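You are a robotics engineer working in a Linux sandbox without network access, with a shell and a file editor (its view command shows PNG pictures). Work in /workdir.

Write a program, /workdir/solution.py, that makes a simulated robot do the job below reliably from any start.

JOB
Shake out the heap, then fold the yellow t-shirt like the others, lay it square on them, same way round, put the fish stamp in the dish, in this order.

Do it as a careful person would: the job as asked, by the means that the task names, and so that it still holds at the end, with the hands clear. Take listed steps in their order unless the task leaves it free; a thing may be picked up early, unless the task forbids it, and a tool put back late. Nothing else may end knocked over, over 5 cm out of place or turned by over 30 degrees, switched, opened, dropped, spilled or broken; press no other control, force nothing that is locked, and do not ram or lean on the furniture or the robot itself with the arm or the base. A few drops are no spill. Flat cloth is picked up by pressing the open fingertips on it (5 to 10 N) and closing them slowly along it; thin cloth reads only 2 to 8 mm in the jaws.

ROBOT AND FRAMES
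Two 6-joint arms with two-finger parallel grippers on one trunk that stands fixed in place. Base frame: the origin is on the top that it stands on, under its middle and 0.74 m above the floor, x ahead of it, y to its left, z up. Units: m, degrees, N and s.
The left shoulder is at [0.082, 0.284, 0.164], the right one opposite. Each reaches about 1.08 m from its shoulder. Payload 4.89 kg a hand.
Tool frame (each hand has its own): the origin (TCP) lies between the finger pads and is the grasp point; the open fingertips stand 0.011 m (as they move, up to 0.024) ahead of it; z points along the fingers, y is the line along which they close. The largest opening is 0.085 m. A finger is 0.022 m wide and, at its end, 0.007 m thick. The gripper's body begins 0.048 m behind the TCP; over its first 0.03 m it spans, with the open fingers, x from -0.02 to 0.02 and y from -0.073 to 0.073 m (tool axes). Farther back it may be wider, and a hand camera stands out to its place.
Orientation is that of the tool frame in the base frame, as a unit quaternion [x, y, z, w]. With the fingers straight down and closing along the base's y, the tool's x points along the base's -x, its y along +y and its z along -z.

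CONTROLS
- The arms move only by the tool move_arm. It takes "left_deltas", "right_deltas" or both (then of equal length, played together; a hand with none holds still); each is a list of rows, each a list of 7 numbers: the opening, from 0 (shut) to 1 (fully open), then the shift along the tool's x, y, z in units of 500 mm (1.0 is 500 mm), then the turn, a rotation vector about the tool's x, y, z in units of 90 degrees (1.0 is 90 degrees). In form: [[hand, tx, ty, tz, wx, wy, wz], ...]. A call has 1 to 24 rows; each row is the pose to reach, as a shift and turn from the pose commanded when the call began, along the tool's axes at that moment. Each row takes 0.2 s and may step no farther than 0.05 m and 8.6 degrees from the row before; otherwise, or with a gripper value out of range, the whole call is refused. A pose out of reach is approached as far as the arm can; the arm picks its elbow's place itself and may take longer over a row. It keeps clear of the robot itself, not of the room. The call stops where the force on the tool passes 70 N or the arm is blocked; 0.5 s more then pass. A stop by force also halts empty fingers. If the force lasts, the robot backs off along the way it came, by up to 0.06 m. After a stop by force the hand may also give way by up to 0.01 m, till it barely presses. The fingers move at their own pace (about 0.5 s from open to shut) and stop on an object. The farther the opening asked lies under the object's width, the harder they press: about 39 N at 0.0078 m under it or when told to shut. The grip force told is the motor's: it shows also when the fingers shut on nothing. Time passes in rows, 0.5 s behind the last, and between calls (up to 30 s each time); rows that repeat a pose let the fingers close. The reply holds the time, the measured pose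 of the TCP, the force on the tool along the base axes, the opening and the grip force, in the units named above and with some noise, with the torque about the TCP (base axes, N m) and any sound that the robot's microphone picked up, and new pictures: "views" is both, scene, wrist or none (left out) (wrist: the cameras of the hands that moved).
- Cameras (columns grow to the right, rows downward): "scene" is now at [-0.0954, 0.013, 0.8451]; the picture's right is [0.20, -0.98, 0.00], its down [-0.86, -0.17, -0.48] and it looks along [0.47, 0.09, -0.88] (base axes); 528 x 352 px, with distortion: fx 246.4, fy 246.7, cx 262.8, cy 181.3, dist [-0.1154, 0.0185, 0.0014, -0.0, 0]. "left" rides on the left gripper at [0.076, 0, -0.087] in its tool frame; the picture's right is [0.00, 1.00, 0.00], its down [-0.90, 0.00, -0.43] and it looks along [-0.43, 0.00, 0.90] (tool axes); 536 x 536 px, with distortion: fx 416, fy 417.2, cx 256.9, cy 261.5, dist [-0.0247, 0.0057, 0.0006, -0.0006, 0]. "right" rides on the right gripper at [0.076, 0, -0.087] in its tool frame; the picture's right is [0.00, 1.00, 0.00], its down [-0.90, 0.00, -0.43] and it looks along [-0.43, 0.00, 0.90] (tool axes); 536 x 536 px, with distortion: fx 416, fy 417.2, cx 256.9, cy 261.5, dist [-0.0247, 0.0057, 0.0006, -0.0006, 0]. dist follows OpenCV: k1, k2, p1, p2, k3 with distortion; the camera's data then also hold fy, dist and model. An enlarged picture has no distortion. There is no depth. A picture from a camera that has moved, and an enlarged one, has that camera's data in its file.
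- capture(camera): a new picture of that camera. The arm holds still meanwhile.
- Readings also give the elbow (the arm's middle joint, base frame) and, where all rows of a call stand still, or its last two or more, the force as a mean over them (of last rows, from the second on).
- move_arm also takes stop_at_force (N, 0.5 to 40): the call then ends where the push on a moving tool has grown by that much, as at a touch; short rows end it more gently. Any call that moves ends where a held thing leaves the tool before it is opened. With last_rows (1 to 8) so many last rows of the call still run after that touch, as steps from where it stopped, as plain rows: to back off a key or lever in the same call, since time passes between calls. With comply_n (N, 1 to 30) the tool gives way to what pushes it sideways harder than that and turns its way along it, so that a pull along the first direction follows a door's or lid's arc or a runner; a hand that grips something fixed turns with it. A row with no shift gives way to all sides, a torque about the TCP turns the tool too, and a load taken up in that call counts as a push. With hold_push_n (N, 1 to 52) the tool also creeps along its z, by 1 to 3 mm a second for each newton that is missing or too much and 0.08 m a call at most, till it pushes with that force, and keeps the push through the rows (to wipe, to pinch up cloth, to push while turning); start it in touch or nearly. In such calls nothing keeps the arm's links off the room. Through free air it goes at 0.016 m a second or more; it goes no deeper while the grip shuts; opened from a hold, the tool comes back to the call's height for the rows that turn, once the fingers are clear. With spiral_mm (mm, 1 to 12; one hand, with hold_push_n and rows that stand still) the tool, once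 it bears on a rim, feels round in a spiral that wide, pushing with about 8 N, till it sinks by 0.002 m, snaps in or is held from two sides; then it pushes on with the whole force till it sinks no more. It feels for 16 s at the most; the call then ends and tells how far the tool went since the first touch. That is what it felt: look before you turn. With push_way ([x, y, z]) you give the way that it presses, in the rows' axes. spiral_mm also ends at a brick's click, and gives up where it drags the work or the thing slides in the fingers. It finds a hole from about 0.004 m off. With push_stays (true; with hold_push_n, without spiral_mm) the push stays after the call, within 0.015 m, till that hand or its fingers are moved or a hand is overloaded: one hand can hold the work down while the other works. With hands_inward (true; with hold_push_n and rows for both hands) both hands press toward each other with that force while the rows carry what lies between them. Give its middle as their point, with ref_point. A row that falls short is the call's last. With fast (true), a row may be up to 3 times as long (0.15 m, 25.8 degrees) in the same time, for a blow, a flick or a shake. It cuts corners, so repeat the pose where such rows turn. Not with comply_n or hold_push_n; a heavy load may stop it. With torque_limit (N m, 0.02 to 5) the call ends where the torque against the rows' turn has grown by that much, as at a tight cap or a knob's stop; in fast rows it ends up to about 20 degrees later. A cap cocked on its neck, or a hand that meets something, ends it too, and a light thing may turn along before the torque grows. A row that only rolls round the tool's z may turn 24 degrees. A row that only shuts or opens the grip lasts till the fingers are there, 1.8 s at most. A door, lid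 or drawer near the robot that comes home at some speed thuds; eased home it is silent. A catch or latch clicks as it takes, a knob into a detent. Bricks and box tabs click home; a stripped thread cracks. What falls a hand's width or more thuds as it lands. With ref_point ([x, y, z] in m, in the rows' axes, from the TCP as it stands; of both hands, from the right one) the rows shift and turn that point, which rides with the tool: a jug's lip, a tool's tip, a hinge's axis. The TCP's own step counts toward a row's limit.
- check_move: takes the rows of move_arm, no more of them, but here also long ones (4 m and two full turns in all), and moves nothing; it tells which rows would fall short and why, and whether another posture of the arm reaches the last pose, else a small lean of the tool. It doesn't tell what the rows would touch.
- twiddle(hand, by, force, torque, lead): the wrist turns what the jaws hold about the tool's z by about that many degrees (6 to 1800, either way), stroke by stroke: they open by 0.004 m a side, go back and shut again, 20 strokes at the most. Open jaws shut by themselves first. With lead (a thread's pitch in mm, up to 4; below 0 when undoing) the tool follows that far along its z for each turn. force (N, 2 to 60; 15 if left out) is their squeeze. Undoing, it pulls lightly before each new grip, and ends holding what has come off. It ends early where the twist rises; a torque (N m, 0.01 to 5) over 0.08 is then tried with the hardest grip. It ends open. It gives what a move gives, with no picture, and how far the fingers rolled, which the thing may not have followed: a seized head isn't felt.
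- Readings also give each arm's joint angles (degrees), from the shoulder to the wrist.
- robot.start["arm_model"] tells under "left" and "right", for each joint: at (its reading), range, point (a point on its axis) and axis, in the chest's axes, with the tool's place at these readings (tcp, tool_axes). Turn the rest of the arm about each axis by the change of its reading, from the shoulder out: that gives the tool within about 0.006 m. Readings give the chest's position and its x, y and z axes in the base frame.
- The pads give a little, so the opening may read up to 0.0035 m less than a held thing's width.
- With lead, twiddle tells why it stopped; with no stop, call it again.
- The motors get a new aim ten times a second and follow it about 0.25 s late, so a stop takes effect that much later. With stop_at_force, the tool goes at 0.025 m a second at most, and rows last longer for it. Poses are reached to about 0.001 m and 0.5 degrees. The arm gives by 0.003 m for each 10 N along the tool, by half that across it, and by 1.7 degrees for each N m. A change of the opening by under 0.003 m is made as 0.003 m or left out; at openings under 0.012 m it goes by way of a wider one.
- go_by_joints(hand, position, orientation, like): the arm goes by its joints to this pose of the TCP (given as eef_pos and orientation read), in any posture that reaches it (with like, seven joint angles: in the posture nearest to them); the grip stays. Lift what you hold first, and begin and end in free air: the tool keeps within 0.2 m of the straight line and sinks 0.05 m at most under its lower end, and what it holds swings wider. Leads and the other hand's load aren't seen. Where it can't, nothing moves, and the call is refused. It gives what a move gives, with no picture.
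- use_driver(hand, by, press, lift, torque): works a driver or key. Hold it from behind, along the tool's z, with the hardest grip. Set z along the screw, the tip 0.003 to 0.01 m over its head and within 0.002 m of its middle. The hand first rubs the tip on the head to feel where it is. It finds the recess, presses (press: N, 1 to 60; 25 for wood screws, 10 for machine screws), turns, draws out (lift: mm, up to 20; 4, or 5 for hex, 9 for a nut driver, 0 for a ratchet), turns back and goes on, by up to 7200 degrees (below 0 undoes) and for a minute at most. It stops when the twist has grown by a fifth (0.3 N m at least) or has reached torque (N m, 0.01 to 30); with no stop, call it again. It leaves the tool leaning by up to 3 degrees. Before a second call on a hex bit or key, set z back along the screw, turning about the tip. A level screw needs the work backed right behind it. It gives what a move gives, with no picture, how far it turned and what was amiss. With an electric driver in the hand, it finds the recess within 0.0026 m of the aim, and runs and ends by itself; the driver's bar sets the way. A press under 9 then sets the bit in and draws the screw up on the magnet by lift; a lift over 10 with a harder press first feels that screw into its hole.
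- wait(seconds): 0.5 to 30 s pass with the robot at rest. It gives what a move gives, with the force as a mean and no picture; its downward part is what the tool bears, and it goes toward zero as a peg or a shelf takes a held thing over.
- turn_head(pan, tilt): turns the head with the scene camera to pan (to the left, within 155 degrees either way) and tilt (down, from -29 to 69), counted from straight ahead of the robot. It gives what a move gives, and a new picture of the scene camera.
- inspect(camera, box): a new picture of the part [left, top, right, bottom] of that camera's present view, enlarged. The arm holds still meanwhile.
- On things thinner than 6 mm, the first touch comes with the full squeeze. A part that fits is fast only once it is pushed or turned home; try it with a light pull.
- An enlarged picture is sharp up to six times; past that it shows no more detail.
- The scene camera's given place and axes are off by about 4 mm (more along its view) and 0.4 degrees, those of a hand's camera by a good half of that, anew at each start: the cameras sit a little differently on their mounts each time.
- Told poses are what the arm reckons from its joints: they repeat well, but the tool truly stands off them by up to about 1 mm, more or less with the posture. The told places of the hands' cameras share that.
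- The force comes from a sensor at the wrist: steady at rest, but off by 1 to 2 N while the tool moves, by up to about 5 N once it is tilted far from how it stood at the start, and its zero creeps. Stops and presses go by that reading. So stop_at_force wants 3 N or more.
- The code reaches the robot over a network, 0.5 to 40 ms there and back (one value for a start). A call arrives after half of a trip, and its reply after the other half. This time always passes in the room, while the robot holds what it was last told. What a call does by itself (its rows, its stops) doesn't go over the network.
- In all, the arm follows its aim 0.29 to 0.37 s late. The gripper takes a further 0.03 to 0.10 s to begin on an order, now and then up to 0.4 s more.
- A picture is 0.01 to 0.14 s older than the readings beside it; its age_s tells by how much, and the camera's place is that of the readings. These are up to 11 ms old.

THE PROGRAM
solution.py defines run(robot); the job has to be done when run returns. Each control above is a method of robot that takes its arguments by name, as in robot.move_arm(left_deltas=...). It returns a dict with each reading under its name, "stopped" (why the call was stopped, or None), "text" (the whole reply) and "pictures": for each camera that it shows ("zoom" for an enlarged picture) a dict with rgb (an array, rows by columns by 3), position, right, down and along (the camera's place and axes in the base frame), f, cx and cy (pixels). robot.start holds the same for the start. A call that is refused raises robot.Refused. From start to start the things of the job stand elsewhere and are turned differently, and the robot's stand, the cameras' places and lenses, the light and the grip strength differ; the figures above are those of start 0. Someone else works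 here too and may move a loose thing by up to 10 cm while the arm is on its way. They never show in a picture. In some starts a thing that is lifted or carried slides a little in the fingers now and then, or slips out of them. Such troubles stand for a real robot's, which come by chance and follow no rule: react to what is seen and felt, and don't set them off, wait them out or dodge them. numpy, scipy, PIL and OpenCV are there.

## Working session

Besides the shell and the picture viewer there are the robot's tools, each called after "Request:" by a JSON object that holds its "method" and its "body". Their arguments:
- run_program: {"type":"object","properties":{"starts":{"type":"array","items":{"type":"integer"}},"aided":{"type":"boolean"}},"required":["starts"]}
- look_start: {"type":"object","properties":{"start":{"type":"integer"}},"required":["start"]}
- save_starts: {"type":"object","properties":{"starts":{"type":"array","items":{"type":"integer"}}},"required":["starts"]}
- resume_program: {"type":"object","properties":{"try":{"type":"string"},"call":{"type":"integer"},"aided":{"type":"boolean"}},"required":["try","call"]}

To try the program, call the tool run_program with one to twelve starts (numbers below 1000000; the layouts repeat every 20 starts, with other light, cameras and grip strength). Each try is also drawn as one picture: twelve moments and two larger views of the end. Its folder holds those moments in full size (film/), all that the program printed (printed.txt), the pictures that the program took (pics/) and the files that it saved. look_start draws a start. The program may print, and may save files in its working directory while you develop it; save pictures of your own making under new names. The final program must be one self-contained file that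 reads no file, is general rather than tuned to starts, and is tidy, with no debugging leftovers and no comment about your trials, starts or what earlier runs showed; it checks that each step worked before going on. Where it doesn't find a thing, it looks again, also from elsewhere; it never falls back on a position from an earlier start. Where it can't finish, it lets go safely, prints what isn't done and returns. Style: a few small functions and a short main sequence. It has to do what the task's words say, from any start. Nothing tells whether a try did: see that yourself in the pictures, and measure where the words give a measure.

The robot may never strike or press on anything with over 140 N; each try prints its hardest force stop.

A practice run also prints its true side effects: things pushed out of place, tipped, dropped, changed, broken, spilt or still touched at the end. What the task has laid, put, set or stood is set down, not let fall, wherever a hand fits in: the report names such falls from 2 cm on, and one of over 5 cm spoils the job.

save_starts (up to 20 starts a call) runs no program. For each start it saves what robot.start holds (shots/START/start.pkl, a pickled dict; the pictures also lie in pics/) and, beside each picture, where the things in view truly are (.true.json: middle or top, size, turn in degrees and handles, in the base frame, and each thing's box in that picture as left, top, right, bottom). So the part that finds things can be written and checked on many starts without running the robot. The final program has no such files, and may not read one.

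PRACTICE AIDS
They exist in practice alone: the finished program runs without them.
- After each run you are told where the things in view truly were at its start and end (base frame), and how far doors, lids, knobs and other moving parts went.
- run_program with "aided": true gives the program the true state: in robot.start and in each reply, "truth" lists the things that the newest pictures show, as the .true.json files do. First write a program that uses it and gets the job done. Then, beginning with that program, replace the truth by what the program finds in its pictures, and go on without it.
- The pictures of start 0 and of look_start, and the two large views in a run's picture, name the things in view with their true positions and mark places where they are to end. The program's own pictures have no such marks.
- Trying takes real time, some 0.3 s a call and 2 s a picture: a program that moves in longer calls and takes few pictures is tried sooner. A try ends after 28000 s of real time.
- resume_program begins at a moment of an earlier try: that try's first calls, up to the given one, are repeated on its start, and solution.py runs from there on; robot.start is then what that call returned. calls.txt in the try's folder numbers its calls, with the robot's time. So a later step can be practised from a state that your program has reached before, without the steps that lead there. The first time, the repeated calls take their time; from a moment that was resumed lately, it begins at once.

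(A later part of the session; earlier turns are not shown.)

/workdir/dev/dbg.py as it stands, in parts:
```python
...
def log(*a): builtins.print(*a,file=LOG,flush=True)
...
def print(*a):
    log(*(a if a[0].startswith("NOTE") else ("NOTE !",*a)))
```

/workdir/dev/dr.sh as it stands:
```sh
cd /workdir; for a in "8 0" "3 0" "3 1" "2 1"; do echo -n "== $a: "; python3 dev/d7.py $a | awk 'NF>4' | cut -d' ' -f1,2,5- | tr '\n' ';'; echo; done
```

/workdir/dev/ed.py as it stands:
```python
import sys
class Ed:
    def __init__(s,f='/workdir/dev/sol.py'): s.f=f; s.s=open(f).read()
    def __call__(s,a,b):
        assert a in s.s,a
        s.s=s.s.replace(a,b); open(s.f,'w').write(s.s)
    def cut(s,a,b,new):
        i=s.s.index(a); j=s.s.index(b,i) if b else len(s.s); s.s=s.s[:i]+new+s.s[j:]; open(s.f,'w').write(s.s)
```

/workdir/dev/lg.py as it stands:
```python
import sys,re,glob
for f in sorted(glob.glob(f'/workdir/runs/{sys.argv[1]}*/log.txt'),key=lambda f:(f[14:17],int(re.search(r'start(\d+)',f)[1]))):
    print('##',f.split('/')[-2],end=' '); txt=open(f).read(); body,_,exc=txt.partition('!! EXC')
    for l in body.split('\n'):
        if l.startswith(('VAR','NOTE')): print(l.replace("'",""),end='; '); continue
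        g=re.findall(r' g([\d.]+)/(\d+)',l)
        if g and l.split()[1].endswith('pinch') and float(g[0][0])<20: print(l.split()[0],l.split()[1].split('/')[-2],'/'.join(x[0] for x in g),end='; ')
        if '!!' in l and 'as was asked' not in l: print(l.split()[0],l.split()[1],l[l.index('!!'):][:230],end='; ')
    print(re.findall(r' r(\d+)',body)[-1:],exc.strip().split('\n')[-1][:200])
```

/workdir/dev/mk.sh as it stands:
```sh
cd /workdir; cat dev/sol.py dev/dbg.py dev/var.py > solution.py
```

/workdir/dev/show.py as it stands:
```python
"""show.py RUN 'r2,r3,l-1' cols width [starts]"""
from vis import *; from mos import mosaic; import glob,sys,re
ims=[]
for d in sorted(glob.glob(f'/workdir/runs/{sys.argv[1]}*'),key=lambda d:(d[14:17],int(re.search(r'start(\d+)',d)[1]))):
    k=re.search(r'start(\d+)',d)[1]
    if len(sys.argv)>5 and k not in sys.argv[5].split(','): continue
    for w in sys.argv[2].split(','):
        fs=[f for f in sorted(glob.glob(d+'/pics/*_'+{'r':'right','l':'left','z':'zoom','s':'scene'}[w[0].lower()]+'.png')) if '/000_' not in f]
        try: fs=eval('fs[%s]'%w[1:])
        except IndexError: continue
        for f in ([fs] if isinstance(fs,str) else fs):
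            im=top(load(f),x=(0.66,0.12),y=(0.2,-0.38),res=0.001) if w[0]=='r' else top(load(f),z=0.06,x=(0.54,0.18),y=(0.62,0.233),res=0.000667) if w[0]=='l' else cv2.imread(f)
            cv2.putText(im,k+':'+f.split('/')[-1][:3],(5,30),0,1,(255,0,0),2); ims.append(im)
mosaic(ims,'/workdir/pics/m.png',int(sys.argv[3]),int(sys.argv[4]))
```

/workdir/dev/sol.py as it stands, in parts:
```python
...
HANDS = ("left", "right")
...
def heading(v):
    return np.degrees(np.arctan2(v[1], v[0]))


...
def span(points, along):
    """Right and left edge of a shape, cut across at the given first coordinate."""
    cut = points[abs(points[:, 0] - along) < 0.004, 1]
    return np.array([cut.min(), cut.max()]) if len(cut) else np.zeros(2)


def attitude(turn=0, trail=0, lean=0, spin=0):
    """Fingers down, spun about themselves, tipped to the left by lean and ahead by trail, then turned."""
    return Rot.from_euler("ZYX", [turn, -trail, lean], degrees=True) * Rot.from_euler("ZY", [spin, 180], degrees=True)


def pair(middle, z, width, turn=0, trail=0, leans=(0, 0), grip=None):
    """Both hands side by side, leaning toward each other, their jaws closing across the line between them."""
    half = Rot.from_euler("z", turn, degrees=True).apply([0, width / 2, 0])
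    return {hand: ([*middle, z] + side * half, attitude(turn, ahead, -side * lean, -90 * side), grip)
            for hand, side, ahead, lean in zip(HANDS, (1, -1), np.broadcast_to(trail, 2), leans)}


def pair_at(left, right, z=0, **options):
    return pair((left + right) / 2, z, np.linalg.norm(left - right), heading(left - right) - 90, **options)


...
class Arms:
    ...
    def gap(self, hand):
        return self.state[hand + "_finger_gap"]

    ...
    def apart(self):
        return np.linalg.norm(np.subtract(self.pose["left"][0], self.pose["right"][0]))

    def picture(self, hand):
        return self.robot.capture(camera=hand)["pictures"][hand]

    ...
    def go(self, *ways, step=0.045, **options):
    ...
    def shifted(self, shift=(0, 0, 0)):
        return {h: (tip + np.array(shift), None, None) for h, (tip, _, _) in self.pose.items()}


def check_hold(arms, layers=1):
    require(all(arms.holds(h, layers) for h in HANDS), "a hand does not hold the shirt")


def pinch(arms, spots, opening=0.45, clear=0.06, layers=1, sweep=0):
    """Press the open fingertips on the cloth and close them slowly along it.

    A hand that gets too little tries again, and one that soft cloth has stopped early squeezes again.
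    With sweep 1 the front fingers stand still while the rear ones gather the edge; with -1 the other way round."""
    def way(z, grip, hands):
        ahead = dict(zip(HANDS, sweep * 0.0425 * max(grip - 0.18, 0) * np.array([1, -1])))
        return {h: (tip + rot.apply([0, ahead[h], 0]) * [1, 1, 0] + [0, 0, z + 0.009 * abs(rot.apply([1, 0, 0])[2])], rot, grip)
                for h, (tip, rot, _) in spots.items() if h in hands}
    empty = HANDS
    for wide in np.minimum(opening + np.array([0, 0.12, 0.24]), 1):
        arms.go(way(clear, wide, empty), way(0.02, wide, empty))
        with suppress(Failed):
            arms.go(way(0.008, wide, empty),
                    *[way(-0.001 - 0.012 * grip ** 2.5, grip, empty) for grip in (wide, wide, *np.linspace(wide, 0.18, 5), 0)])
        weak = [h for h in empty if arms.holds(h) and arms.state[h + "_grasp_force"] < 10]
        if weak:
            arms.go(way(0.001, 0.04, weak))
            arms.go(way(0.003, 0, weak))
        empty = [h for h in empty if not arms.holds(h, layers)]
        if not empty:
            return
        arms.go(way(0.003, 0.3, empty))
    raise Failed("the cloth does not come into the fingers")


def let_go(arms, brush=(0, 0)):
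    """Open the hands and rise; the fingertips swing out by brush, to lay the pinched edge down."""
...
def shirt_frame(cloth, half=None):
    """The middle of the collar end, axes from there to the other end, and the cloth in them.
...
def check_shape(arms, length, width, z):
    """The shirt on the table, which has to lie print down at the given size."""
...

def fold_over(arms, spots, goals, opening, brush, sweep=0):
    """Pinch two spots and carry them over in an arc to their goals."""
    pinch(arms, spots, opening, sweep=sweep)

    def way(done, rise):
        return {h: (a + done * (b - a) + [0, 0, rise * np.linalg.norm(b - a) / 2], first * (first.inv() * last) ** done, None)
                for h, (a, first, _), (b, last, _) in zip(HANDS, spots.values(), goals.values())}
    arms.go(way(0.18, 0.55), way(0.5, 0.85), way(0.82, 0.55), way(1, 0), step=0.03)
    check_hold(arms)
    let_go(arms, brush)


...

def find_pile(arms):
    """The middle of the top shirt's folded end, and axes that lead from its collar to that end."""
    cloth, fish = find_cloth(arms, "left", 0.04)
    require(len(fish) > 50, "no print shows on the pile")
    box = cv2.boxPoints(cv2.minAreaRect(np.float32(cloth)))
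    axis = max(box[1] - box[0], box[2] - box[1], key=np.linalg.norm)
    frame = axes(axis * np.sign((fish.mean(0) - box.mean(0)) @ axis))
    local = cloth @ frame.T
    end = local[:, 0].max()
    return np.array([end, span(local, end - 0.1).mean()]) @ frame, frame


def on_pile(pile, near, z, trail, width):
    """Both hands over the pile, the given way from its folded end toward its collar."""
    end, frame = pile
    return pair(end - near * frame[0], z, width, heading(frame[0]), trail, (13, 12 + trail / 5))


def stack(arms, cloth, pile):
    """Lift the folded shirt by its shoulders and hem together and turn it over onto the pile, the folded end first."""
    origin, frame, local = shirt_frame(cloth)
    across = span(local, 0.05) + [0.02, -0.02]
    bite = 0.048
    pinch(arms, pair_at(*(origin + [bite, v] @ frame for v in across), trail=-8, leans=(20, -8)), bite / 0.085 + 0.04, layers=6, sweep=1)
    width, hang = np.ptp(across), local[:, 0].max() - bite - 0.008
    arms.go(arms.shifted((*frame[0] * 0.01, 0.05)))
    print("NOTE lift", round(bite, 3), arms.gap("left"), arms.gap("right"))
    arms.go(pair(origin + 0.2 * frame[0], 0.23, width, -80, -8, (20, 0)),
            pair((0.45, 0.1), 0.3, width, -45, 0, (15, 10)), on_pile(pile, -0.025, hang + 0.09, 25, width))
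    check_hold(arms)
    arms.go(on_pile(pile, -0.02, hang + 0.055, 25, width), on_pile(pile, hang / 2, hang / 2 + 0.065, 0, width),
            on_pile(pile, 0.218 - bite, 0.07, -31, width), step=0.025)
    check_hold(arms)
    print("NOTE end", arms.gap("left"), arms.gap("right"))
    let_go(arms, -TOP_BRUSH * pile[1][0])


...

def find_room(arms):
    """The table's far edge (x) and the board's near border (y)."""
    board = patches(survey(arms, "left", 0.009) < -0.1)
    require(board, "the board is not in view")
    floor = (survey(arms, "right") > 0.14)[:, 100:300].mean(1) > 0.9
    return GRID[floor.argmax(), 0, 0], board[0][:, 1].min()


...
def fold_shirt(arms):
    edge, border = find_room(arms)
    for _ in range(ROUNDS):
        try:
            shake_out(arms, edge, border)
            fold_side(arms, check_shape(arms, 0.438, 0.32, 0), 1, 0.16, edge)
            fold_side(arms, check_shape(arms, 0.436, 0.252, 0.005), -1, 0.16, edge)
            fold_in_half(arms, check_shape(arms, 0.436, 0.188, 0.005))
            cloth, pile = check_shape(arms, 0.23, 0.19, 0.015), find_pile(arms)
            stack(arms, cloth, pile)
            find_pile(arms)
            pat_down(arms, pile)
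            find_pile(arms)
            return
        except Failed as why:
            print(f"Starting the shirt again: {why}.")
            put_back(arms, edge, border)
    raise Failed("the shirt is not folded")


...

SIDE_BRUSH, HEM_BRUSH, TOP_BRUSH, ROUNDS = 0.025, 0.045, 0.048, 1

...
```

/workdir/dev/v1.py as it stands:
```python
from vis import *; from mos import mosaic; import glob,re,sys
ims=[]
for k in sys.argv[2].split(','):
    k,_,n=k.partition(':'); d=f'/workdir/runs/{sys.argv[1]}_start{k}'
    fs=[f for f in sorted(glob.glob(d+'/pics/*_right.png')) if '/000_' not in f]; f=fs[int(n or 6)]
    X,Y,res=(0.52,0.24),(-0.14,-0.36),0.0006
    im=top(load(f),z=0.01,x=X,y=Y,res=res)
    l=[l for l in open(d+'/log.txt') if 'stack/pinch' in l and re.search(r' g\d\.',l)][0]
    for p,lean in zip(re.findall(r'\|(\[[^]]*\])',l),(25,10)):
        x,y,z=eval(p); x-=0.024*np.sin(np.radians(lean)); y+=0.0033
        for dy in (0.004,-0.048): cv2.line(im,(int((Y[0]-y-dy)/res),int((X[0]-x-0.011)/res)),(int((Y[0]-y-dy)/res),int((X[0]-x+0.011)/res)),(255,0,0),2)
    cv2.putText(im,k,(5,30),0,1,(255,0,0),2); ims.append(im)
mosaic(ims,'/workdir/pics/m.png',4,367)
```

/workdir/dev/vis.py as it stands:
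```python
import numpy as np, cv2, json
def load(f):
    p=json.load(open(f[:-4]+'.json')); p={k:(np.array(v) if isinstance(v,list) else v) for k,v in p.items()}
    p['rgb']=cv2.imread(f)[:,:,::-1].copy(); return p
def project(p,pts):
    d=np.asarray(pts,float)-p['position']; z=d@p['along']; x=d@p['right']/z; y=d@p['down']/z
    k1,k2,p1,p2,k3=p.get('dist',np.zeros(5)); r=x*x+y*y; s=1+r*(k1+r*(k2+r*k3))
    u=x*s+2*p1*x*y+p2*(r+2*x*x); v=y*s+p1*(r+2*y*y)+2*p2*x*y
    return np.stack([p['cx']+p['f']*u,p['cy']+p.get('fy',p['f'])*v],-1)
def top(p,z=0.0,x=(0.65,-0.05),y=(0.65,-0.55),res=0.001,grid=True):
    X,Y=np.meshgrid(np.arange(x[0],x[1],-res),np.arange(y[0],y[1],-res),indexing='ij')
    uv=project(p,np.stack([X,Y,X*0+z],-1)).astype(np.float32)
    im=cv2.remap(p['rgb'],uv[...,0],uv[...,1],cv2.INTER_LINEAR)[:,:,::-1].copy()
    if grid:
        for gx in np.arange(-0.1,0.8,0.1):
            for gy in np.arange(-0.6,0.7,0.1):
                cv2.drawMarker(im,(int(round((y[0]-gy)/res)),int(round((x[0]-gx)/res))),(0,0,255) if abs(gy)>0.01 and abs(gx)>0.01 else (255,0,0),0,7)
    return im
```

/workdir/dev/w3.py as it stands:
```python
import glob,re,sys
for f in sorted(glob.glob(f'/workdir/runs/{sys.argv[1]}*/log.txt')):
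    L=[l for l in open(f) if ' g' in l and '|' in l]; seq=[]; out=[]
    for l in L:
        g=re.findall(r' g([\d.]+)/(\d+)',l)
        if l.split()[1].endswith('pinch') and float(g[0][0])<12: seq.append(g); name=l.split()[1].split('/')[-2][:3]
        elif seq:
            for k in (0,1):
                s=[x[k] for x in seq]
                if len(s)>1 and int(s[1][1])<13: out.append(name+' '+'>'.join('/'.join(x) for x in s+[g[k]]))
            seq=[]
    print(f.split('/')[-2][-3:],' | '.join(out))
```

```bash
cd /workdir; python3 dev/lg.py 023 | sed 's/_BRUSH//g; s/fold_over/f/g; s/NOTE //g; s/[0-9]* spread [^;]*; //g'; python3 dev/w3.py 023; python3 dev/show.py 023 'l3' 4 350
```

```text
## 023_start0 VAR 0 {SIDE: 0, HEM: 0.025, TOP: 0.035}; 19 lay_flat 2.3/2.0; [0.438 0.32  0.322]; 30 f 2.0/2.3; [0.435 0.256 0.252]; 36 f 2.3/3.6; [0.435 0.19  0.18  0.195]; 42 f 5.2/4.0; 43 f 5.2/3.6; 44 f 5.2/3.6; [0.22  0.19  0.19  0.196]; 51 stack 7.9/7.6; 52 stack 6.5/7.6; 53 stack 6.5/7.6; lift 0.048 0.0059 0.0065; end 0.0049 0.0056; ['1654'] 
## 023_start1 VAR 1 {SIDE: 0.025, HEM: 0.025, TOP: 0.048}; 19 lay_flat 2.3/2.3; [0.438 0.324 0.324]; 30 f 2.3/5.5; 31 f 2.3/3.2; 32 f 2.3/3.2; [0.434 0.258 0.252]; 38 f 2.3/2.3; [0.437 0.193 0.185 0.2  ]; 44 f 6.9/3.2; 45 f 3.2/3.2; 46 f 3.2/3.2; [0.222 0.198 0.196 0.2  ]; 53 stack 7.6/8.5; lift 0.048 0.0064 0.0069; end 0.0053 0.0064; ['1608'] 
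## 023_start2 VAR 2 {SIDE: 0, HEM: 0.045, TOP: 0.048}; 19 lay_flat 1.9/2.4; [0.434 0.316 0.312]; 31 f 2.4/2.4; [0.433 0.256 0.25 ]; 37 f 2.4/2.4; [0.428 0.19  0.186 0.197]; 43 f 2.9/2.9; [0.225 0.196 0.194 0.2  ]; 50 stack 8.0/7.2; lift 0.048 0.0072 0.0067; end 0.0067 0.0061; ['1424'] 
## 023_start3 VAR 3 {SIDE: 0.025, HEM: 0.045, TOP: 0.035}; 19 lay_flat 1.5/1.5; [0.442 0.316 0.314]; 31 f 2.2/1.9; [0.436 0.26  0.256]; 37 f 2.2/3.3; [0.435 0.198 0.186 0.203]; 43 f 6.7/3.3; 44 f 3.3/3.3; 45 f 3.3/3.3; [0.218 0.196 0.202 0.207]; 52 stack 6.7/8.1; lift 0.048 0.0063 0.007; end 0.0059 0.0067; ['1359'] 
## 023_start4 VAR 4 {SIDE: 0, HEM: 0.025, TOP: 0.048}; 18 lay_flat 6.1/2.6; 19 lay_flat 3.5/2.6; 20 lay_flat 1.6/2.6; [0.436 0.318 0.314]; 31 f 5.1/3.2; 32 f 4.5/3.2; 33 f 4.5/3.2; [0.436 0.256 0.248]; 39 f 2.6/2.6; [0.436 0.192 0.184 0.208]; 45 f 3.8/4.8; 46 f 3.8/4.8; 47 f 3.8/4.5; [0.219 0.2   0.196 0.204]; 54 stack 6.4/5.8; lift 0.048 0.0061 0.0048; end 0.0058 0.0045; ['1550'] 
## 023_start5 VAR 5 {SIDE: 0.025, HEM: 0.025, TOP: 0.048}; 17 lay_flat 3.2/3.6; 18 lay_flat 3.2/3.6; 19 lay_flat 3.2/2.8; [0.437 0.322 0.32 ]; 30 f 3.2/3.2; [0.437 0.248 0.242]; 36 f 2.0/2.4; [0.44  0.191 0.182 0.214]; 42 f 3.2/1.5; [0.23  0.205 0.195 0.212]; 49 stack 6.9/6.4; 50 stack 6.9/5.2; 51 stack 6.9/3.6; 52 stack 6.9/25.6; 53 stack 6.9/62.0; 54 stack 6.9/7.1; 55 stack 6.9/4.8; 56 stack 6.9/3.2; 57 stack 6.9/25.2; 58 stack 6.9/71.5; 59 stack 6.9/3.2; 60 stack 6.9/25.6; ! Starting the shirt again: the cloth does not come into the fingers.; ['1616'] <run_path>.Failed: the shirt is not folded
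## 023_start6 VAR 6 {SIDE: 0, HEM: 0.045, TOP: 0.035}; 19 lay_flat 1.5/2.0; [0.436 0.32  0.312]; 31 f 2.4/2.4; [0.436 0.258 0.246]; 37 f 2.0/2.8; [0.439 0.196 0.186 0.2  ]; 43 f 4.3/1.5; 44 f 4.3/1.5; 45 f 4.1/1.5; [0.23  0.2   0.2   0.206]; 52 stack 8.4/8.4; lift 0.048 0.008 0.006; end 0.0076 0.0032; ['1548'] 
## 023_start7 VAR 7 {SIDE: 0.025, HEM: 0.045, TOP: 0.048}; 19 lay_flat 1.9/2.4; 20 lay_flat 1.9/2.9; 21 lay_flat 1.9/1.6; [0.438 0.314 0.31 ]; 33 f 5.6/6.1; 34 f 12.5/3.2; 35 f 3.5/3.2; [0.437 0.258 0.256]; 41 f 5.6/2.9; 42 f 4.0/2.9; 43 f 2.4/2.9; [0.435 0.195 0.187 0.2  ]; 49 f 7.7/4.5; 50 f 4.5/4.0; 51 f 2.9/4.0; [0.223 0.196 0.194 0.198]; 58 stack 8.0/8.3; lift 0.048 0.0072 0.0061; end 0.0072 0.0048; ['1559'] 
## 023_start8 VAR 8 {SIDE: 0, HEM: 0.025, TOP: 0.048}; 19 lay_flat 2.3/2.3; [0.439 0.32  0.322]; 30 f 2.3/2.9; [0.435 0.25  0.25 ]; 36 f 2.3/4.1; [0.439 0.176 0.174 0.179]; 42 f 7.5/5.2; 43 f 4.9/4.9; 44 f 3.5/4.9; [0.221 0.174 0.174 0.178]; 51 stack 7.5/8.4; lift 0.048 0.0072 0.0075; end 0.0067 0.0072; ['1544'] 
## 023_start9 VAR 9 {SIDE: 0.025, HEM: 0.025, TOP: 0.035}; 19 lay_flat 2.4/1.7; [0.441 0.316 0.316]; 31 f 1.9/6.0; 32 f 1.9/3.6; 33 f 1.9/3.6; [0.435 0.258 0.256]; 39 f 2.9/1.9; [0.437 0.19  0.18  0.202]; 45 f 3.6/5.3; 46 f 3.6/4.3; 47 f 3.6/4.3; [0.221 0.199 0.199 0.204]; 54 stack 7.9/8.4; 55 stack 5.5/8.4; 56 stack 4.3/8.4; 59 stack 7.2/8.4; 60 stack 5.5/8.4; 61 stack 4.3/8.4; 64 stack 2.4/8.4; ! Starting the shirt again: the cloth does not come into the fingers.; ['1635'] <run_path>.Failed: the shirt is not folded
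## 023_start10 VAR 10 {SIDE: 0, HEM: 0.045, TOP: 0.048}; 19 lay_flat 2.5/2.2; [0.441 0.32  0.322]; 30 f 4.7/2.5; 31 f 4.7/2.5; 32 f 2.5/2.5; [0.438 0.258 0.25 ]; 38 f 6.5/6.5; 39 f 3.6/3.6; 40 f 2.5/3.6; [0.437 0.188 0.183 0.194]; 46 f 5.0/4.0; 47 f 4.7/4.0; 48 f 4.3/4.0; [0.226 0.186 0.184 0.189]; 55 stack 7.6/9.7; lift 0.048 0.0068 0.0076; end 0.005 0.0068; ['1567'] 
## 023_start11 VAR 11 {SIDE: 0.025, HEM: 0.045, TOP: 0.048}; 19 lay_flat 2.2/1.9; [0.436 0.32  0.32 ]; 30 f 2.2/2.2; [0.434 0.246 0.242]; 36 f 1.9/3.0; [0.433 0.18  0.174 0.191]; 42 f 4.8/4.4; 43 f 4.8/4.4; 44 f 4.4/4.4; [0.224 0.184 0.186 0.189]; 51 stack 8.5/6.7; lift 0.048 0.0078 0.0059; end 0.0067 0.0059; ['1578'] 
rt0 spr 6.5/7>5.6/10>4.3/39>4.0/39 | fol 5.2/7>5.2/6>5.2/6>5.2/6 | fol 4.0/4>3.6/3>3.6/4>2.3/39
rt1 spr 7.1/4>4.8/6>3.7/21>3.7/21 | spr 6.4/6>4.8/6>3.9/21>3.7/21 | fol 5.5/3>3.2/4>3.2/5>3.2/5
t10 spr 7.2/6>6.1/6>4.3/21>4.3/22 | fol 4.7/2>4.7/0>2.5/18>2.5/18 | fol 6.5/2>3.6/0>2.5/21>2.5/22 | fol 5.0/5>4.7/5>4.3/4>4.0/3 | fol 4.0/3>4.0/4>4.0/4>4.0/3
t11 fol 4.8/7>4.8/7>4.4/6>4.4/6 | fol 4.4/8>4.4/8>4.4/7>4.1/6
rt2 spr 6.4/5>5.6/6>4.0/27>3.5/27
rt3 
rt4 spr 6.4/6>5.1/8>3.5/39>3.5/38 | lay 6.1/6>3.5/0>1.6/39>1.6/39 | fol 5.1/4>4.5/8>4.5/8>3.8/6 | fol 3.2/8>3.2/4>3.2/4>2.6/39 | fol 3.8/9>3.8/8>3.8/9>3.8/9 | fol 4.8/7>4.8/6>4.5/6>4.5/6
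rt5 lay 3.2/10>3.2/10>3.2/11>3.2/10 | lay 3.6/4>3.6/4>2.8/39>2.8/39 | sta 6.4/8>5.2/8>3.6/39>25.6/0>62.0/0>7.1/6>4.8/8>3.2/39>25.2/1>71.5/0>3.2/38>25.6/1>29.5/0
rt6 spr 6.9/6>5.6/8>4.1/41>4.1/41 | fol 4.3/6>4.3/5>4.1/5>4.1/4
rt7 spr 6.1/4>4.8/5>3.5/23>3.5/23 | spr 6.4/4>5.1/5>4.0/23>3.2/23 | lay 2.4/3>2.9/1>1.6/22>1.6/23 | fol 5.6/2>4.0/2>2.4/23>2.4/23 | fol 7.7/4>4.5/9>2.9/23>2.9/23 | fol 4.5/4>4.0/4>4.0/3>4.0/3
rt8 spr 6.7/6>6.1/7>4.9/26>4.3/25 | fol 7.5/6>4.9/4>3.5/25>3.5/25 | fol 5.2/4>4.9/4>4.9/3>4.9/3
rt9 spr 6.5/8>5.5/10>4.3/35>4.3/35 | fol 6.0/4>3.6/6>3.6/5>3.6/5 | fol 5.3/8>4.3/6>4.3/6>1.9/35 | sta 7.9/3>5.5/12>4.3/34>25.7/0 | sta 7.2/4>5.5/12>4.3/35>25.7/0
```

View /workdir/pics/m.png

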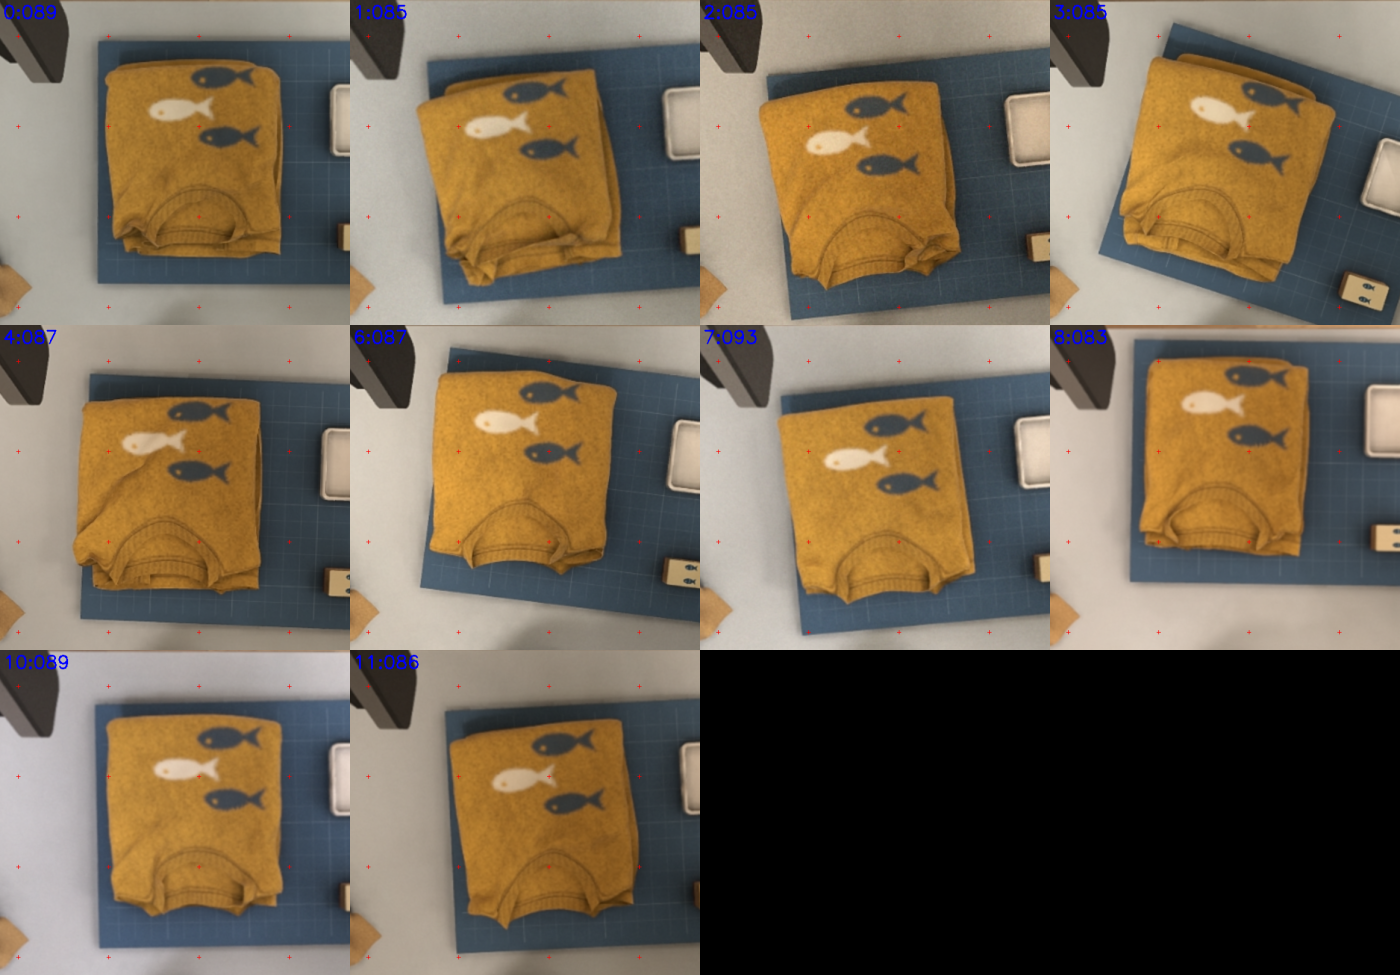

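```bash
cd /workdir/dev; sed -i 's/(25,10)/(20,8)/; s/,4,367)/,6,250)/' v1.py; python3 v1.py 023 0,1,3,5,9,4,2,6,7,8,10,11; cat > w4.py <<'E'
import glob,re,sys,numpy as np
for f in sorted(glob.glob(f'/workdir/runs/{sys.argv[1]}*/log.txt'),key=lambda f:int(re.search(r'start(\d+)',f)[1])):
    out=[]
    for l in open(f):
        m=re.search(r'TRUE (\[\[.*?\]\]) (\[.*?\]) (\S+) (\S+)',l)
        if not m or '|' not in l: continue
        n=l.split()[1]; c=np.array(eval(m[1])); k=np.array(eval(m[2]))
        if n in('fold_in_half/fold_over','fold_in_half/fold_over/let_go'): out.append(f"{n[-4:]} {np.int32((c[:2,1]-k[1])*1000)}")
        if n=='stack/let_go': out.append(f"pile {np.int32((c[:2,0]-k[0])*1000)} z{k[2]}")
        last=f"top {m[4]} neck {k[2]}"
    print(f.split('/')[-2][9:],*out,last)
E
python3 w4.py 023
```

```text
0 over [25 23] t_go [16 18] pile [-7  1] z0.063 top 0.093 neck 0.061
1 over [37 39] t_go [18 20] pile [-12 -15] z0.079 top 0.091 neck 0.077
2 over [44 34] t_go [45 28] pile [24  7] z0.063 top 0.087 neck 0.063
3 over [21 53] t_go [20 16] pile [-8 -8] z0.058 top 0.086 neck 0.058
4 over [34 23] t_go [19 18] pile [-10 -10] z0.057 top 0.085 neck 0.057
5 over [38 36] t_go [39 38] top 0.04 neck 0.005
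6 over [40 35] t_go [40 36] pile [22 12] z0.057 top 0.089 neck 0.057
7 over [39 41] t_go [32 29] pile [13  1] z0.058 top 0.085 neck 0.058
8 over [27 35] t_go [26 19] pile [ 3 -3] z0.061 top 0.085 neck 0.061
9 over [37 31] t_go [36 26] top 0.038 neck 0.002
10 over [32 37] t_go [23 39] pile [ 6 21] z0.064 top 0.089 neck 0.064
11 over [33 43] t_go [31 44] pile [ 8 21] z0.058 top 0.089 neck 0.058
```

View /workdir/pics/m.png

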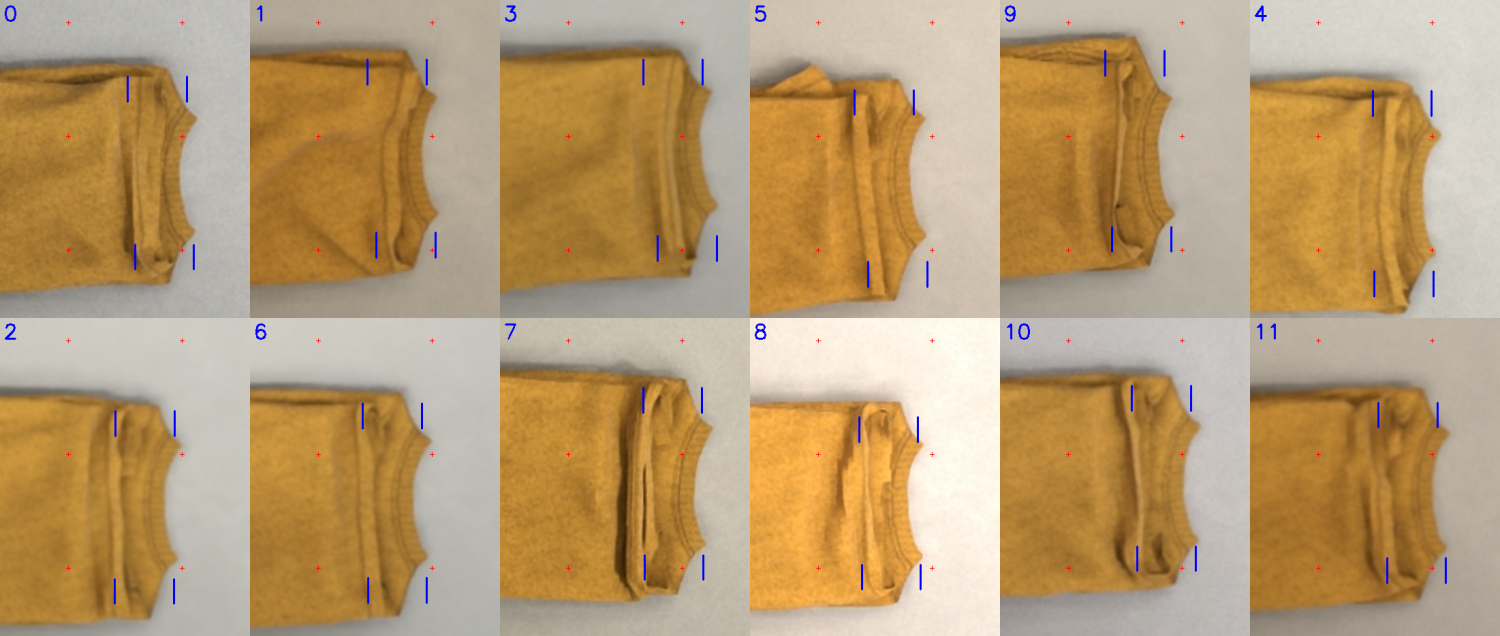

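```bash
cd /workdir/dev; cp sol.py sol_023.py; python3 - <<'E'
from ed import *
rep=Ed()
rep('way(0.02, wide, empty))','way(min(clear, 0.02), wide, empty))')
rep.cut('def fold_over','def find_pile','''def fold_over(arms, goals):
    """Carry what the hands have pinched over to the goals, in an arc."""
    def way(done, rise):
        return {h: (a + done * (b - a) + [0, 0, rise * np.linalg.norm(b - a) / 2], first * (first.inv() * last) ** done, None)
                for h, (a, first, _), (b, last, _) in zip(HANDS, arms.pose.values(), goals.values())}
    arms.go(way(0.18, 0.55), way(0.5, 0.85), way(0.82, 0.55), way(1, 0), step=0.03)
    check_hold(arms)


def fold_side(arms, cloth, side, edge):
    """Fold hem corner and sleeve over: the far ones (side 1) or the near ones (side -1)."""
    origin, frame, _ = shirt_frame(cloth, 0.16)
    frame[1] *= -side
    local = (cloth[cloth[:, 0] < edge] - origin) @ frame.T
    outer = span(local, local[:, 0].max() - 0.04)[1]
    corner = [span(local[:, ::-1], outer - 0.015)[1] - 0.017, outer - 0.007]
    top = local[local[:, 0] < 0.18]
    spots = np.array([corner, top[np.argmax(top @ [-0.3, 1])] + [0.004, -0.01]])
    goals = np.c_[spots[:, 0], [0.198, 0.208] - spots[:, 1]]
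    leans = (5, 10 * side - 10)
    pinch(arms, pair_at(*(origin + spots @ frame), leans=leans), 0.35)
    fold_over(arms, pair_at(*(origin + goals @ frame), 0.012, trail=side * 25, leans=leans))
    let_go(arms)


def fold_in_half(arms, cloth):
    """Bring the hem up to just under the shoulders, and take those into the fingers too."""
    origin, frame, local = shirt_frame(cloth)
    across = span(local, local[:, 0].max() - 0.03) + [0.016, -0.016]
    spots = np.c_[[span(local[:, ::-1], v)[1] - 0.009 for v in across], across]

    def below_collar(way, z, grip=None):
        return pair(origin + way * frame[0], z, np.ptp(across), heading(-frame[0]), -8, (20, -8), grip)
    pinch(arms, pair_at(*(origin + spots @ frame), trail=3, leans=(8, 18)), sweep=-1)
    fold_over(arms, below_collar(BITE, 0.015))
    arms.go(below_collar(BITE / 2 + 0.003, 0.012, (BITE - 0.003) / 0.085), step=0.005)
    pinch(arms, below_collar(BITE - 0.006, 0), (BITE - 0.003) / 0.085, clear=0.012, layers=5, sweep=1)


''')
rep.cut('def stack','def find_room','''def stack(arms, pile):
    """Lift the folded shirt and turn it over onto the pile, the folded end first."""
    width, middle = arms.apart(), np.mean([arms.pose[h][0][:2] for h in HANDS], axis=0)
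    arms.go(arms.shifted((0, 0.01, 0.05)), pair(middle + [0, 0.15], 0.23, width, -80, -8, (20, 0)))
    print("NOTE lift", arms.gap("left"), arms.gap("right"))
    arms.robot.capture(camera="scene"), arms.picture("right")
    arms.go(pair((0.45, 0.1), 0.3, width, -45, 0, (15, 10)), on_pile(pile, -0.025, 0.26, 25, width))
    check_hold(arms)
    arms.go(on_pile(pile, -0.02, 0.225, 25, width), on_pile(pile, 0.083, 0.15, 0, width),
            on_pile(pile, 0.165, 0.07, -31, width), step=0.025)
    print("NOTE end", arms.gap("left"), arms.gap("right"))
    let_go(arms, -0.048 * pile[1][0])


def pat_down(arms, pile):
    """Stroke the collar out, then pat the shirt flat."""
    end, frame = pile

    def way(near, z):
        return {"left": ([*(end - near * frame[0]), z], attitude(heading(frame[0]), -20), 0.75)}
    arms.go(way(0.15, 0.12), way(0.165, 0.083), way(0.195, 0.076), way(0.23, 0.072), way(0.23, 0.11))
    for near in (0.12, 0.085, 0.05, 0.018):
        arms.go(*[way(near, z) for z in (0.11, 0.07, 0.066, 0.066, 0.11, 0.11)])


''')
rep('''            fold_in_half(arms, check_shape(arms, 0.436, 0.188, 0.005))
            cloth, pile = check_shape(arms, 0.23, 0.19, 0.015), find_pile(arms)
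            stack(arms, cloth, pile)
''','''            pile = find_pile(arms)
            fold_in_half(arms, check_shape(arms, 0.436, 0.188, 0.005))
            stack(arms, pile)
''')
rep('1, 0.16, edge)','1, edge)')
rep('SIDE_BRUSH, HEM_BRUSH, TOP_BRUSH, ROUNDS = 0.025, 0.045, 0.048, 1','BITE, ROUNDS = 0.06, 1')
E
cat > var.py <<'E'
def vary(v):
    return {"BITE":[0.052,0.06,0.068][v%3],"put_stamp":lambda a:0}
E
sh dr.sh | sed 's/.*pinch j6//'; sh mk.sh
```

```text
 0.025@0;42 fold_over j6 0.028@0;48 stack wall 0.034@7;49 stack wall 0.035@0;51 let_go reach 0.029@6;
 0.032@0;48 stack arms 0.033@4;
 0.032@0;49 stack arms 0.033@4;
 0.027@0;43 fold_over j6 0.031@0;49 stack wall 0.034@7;52 let_go arms 0.032@4;
```

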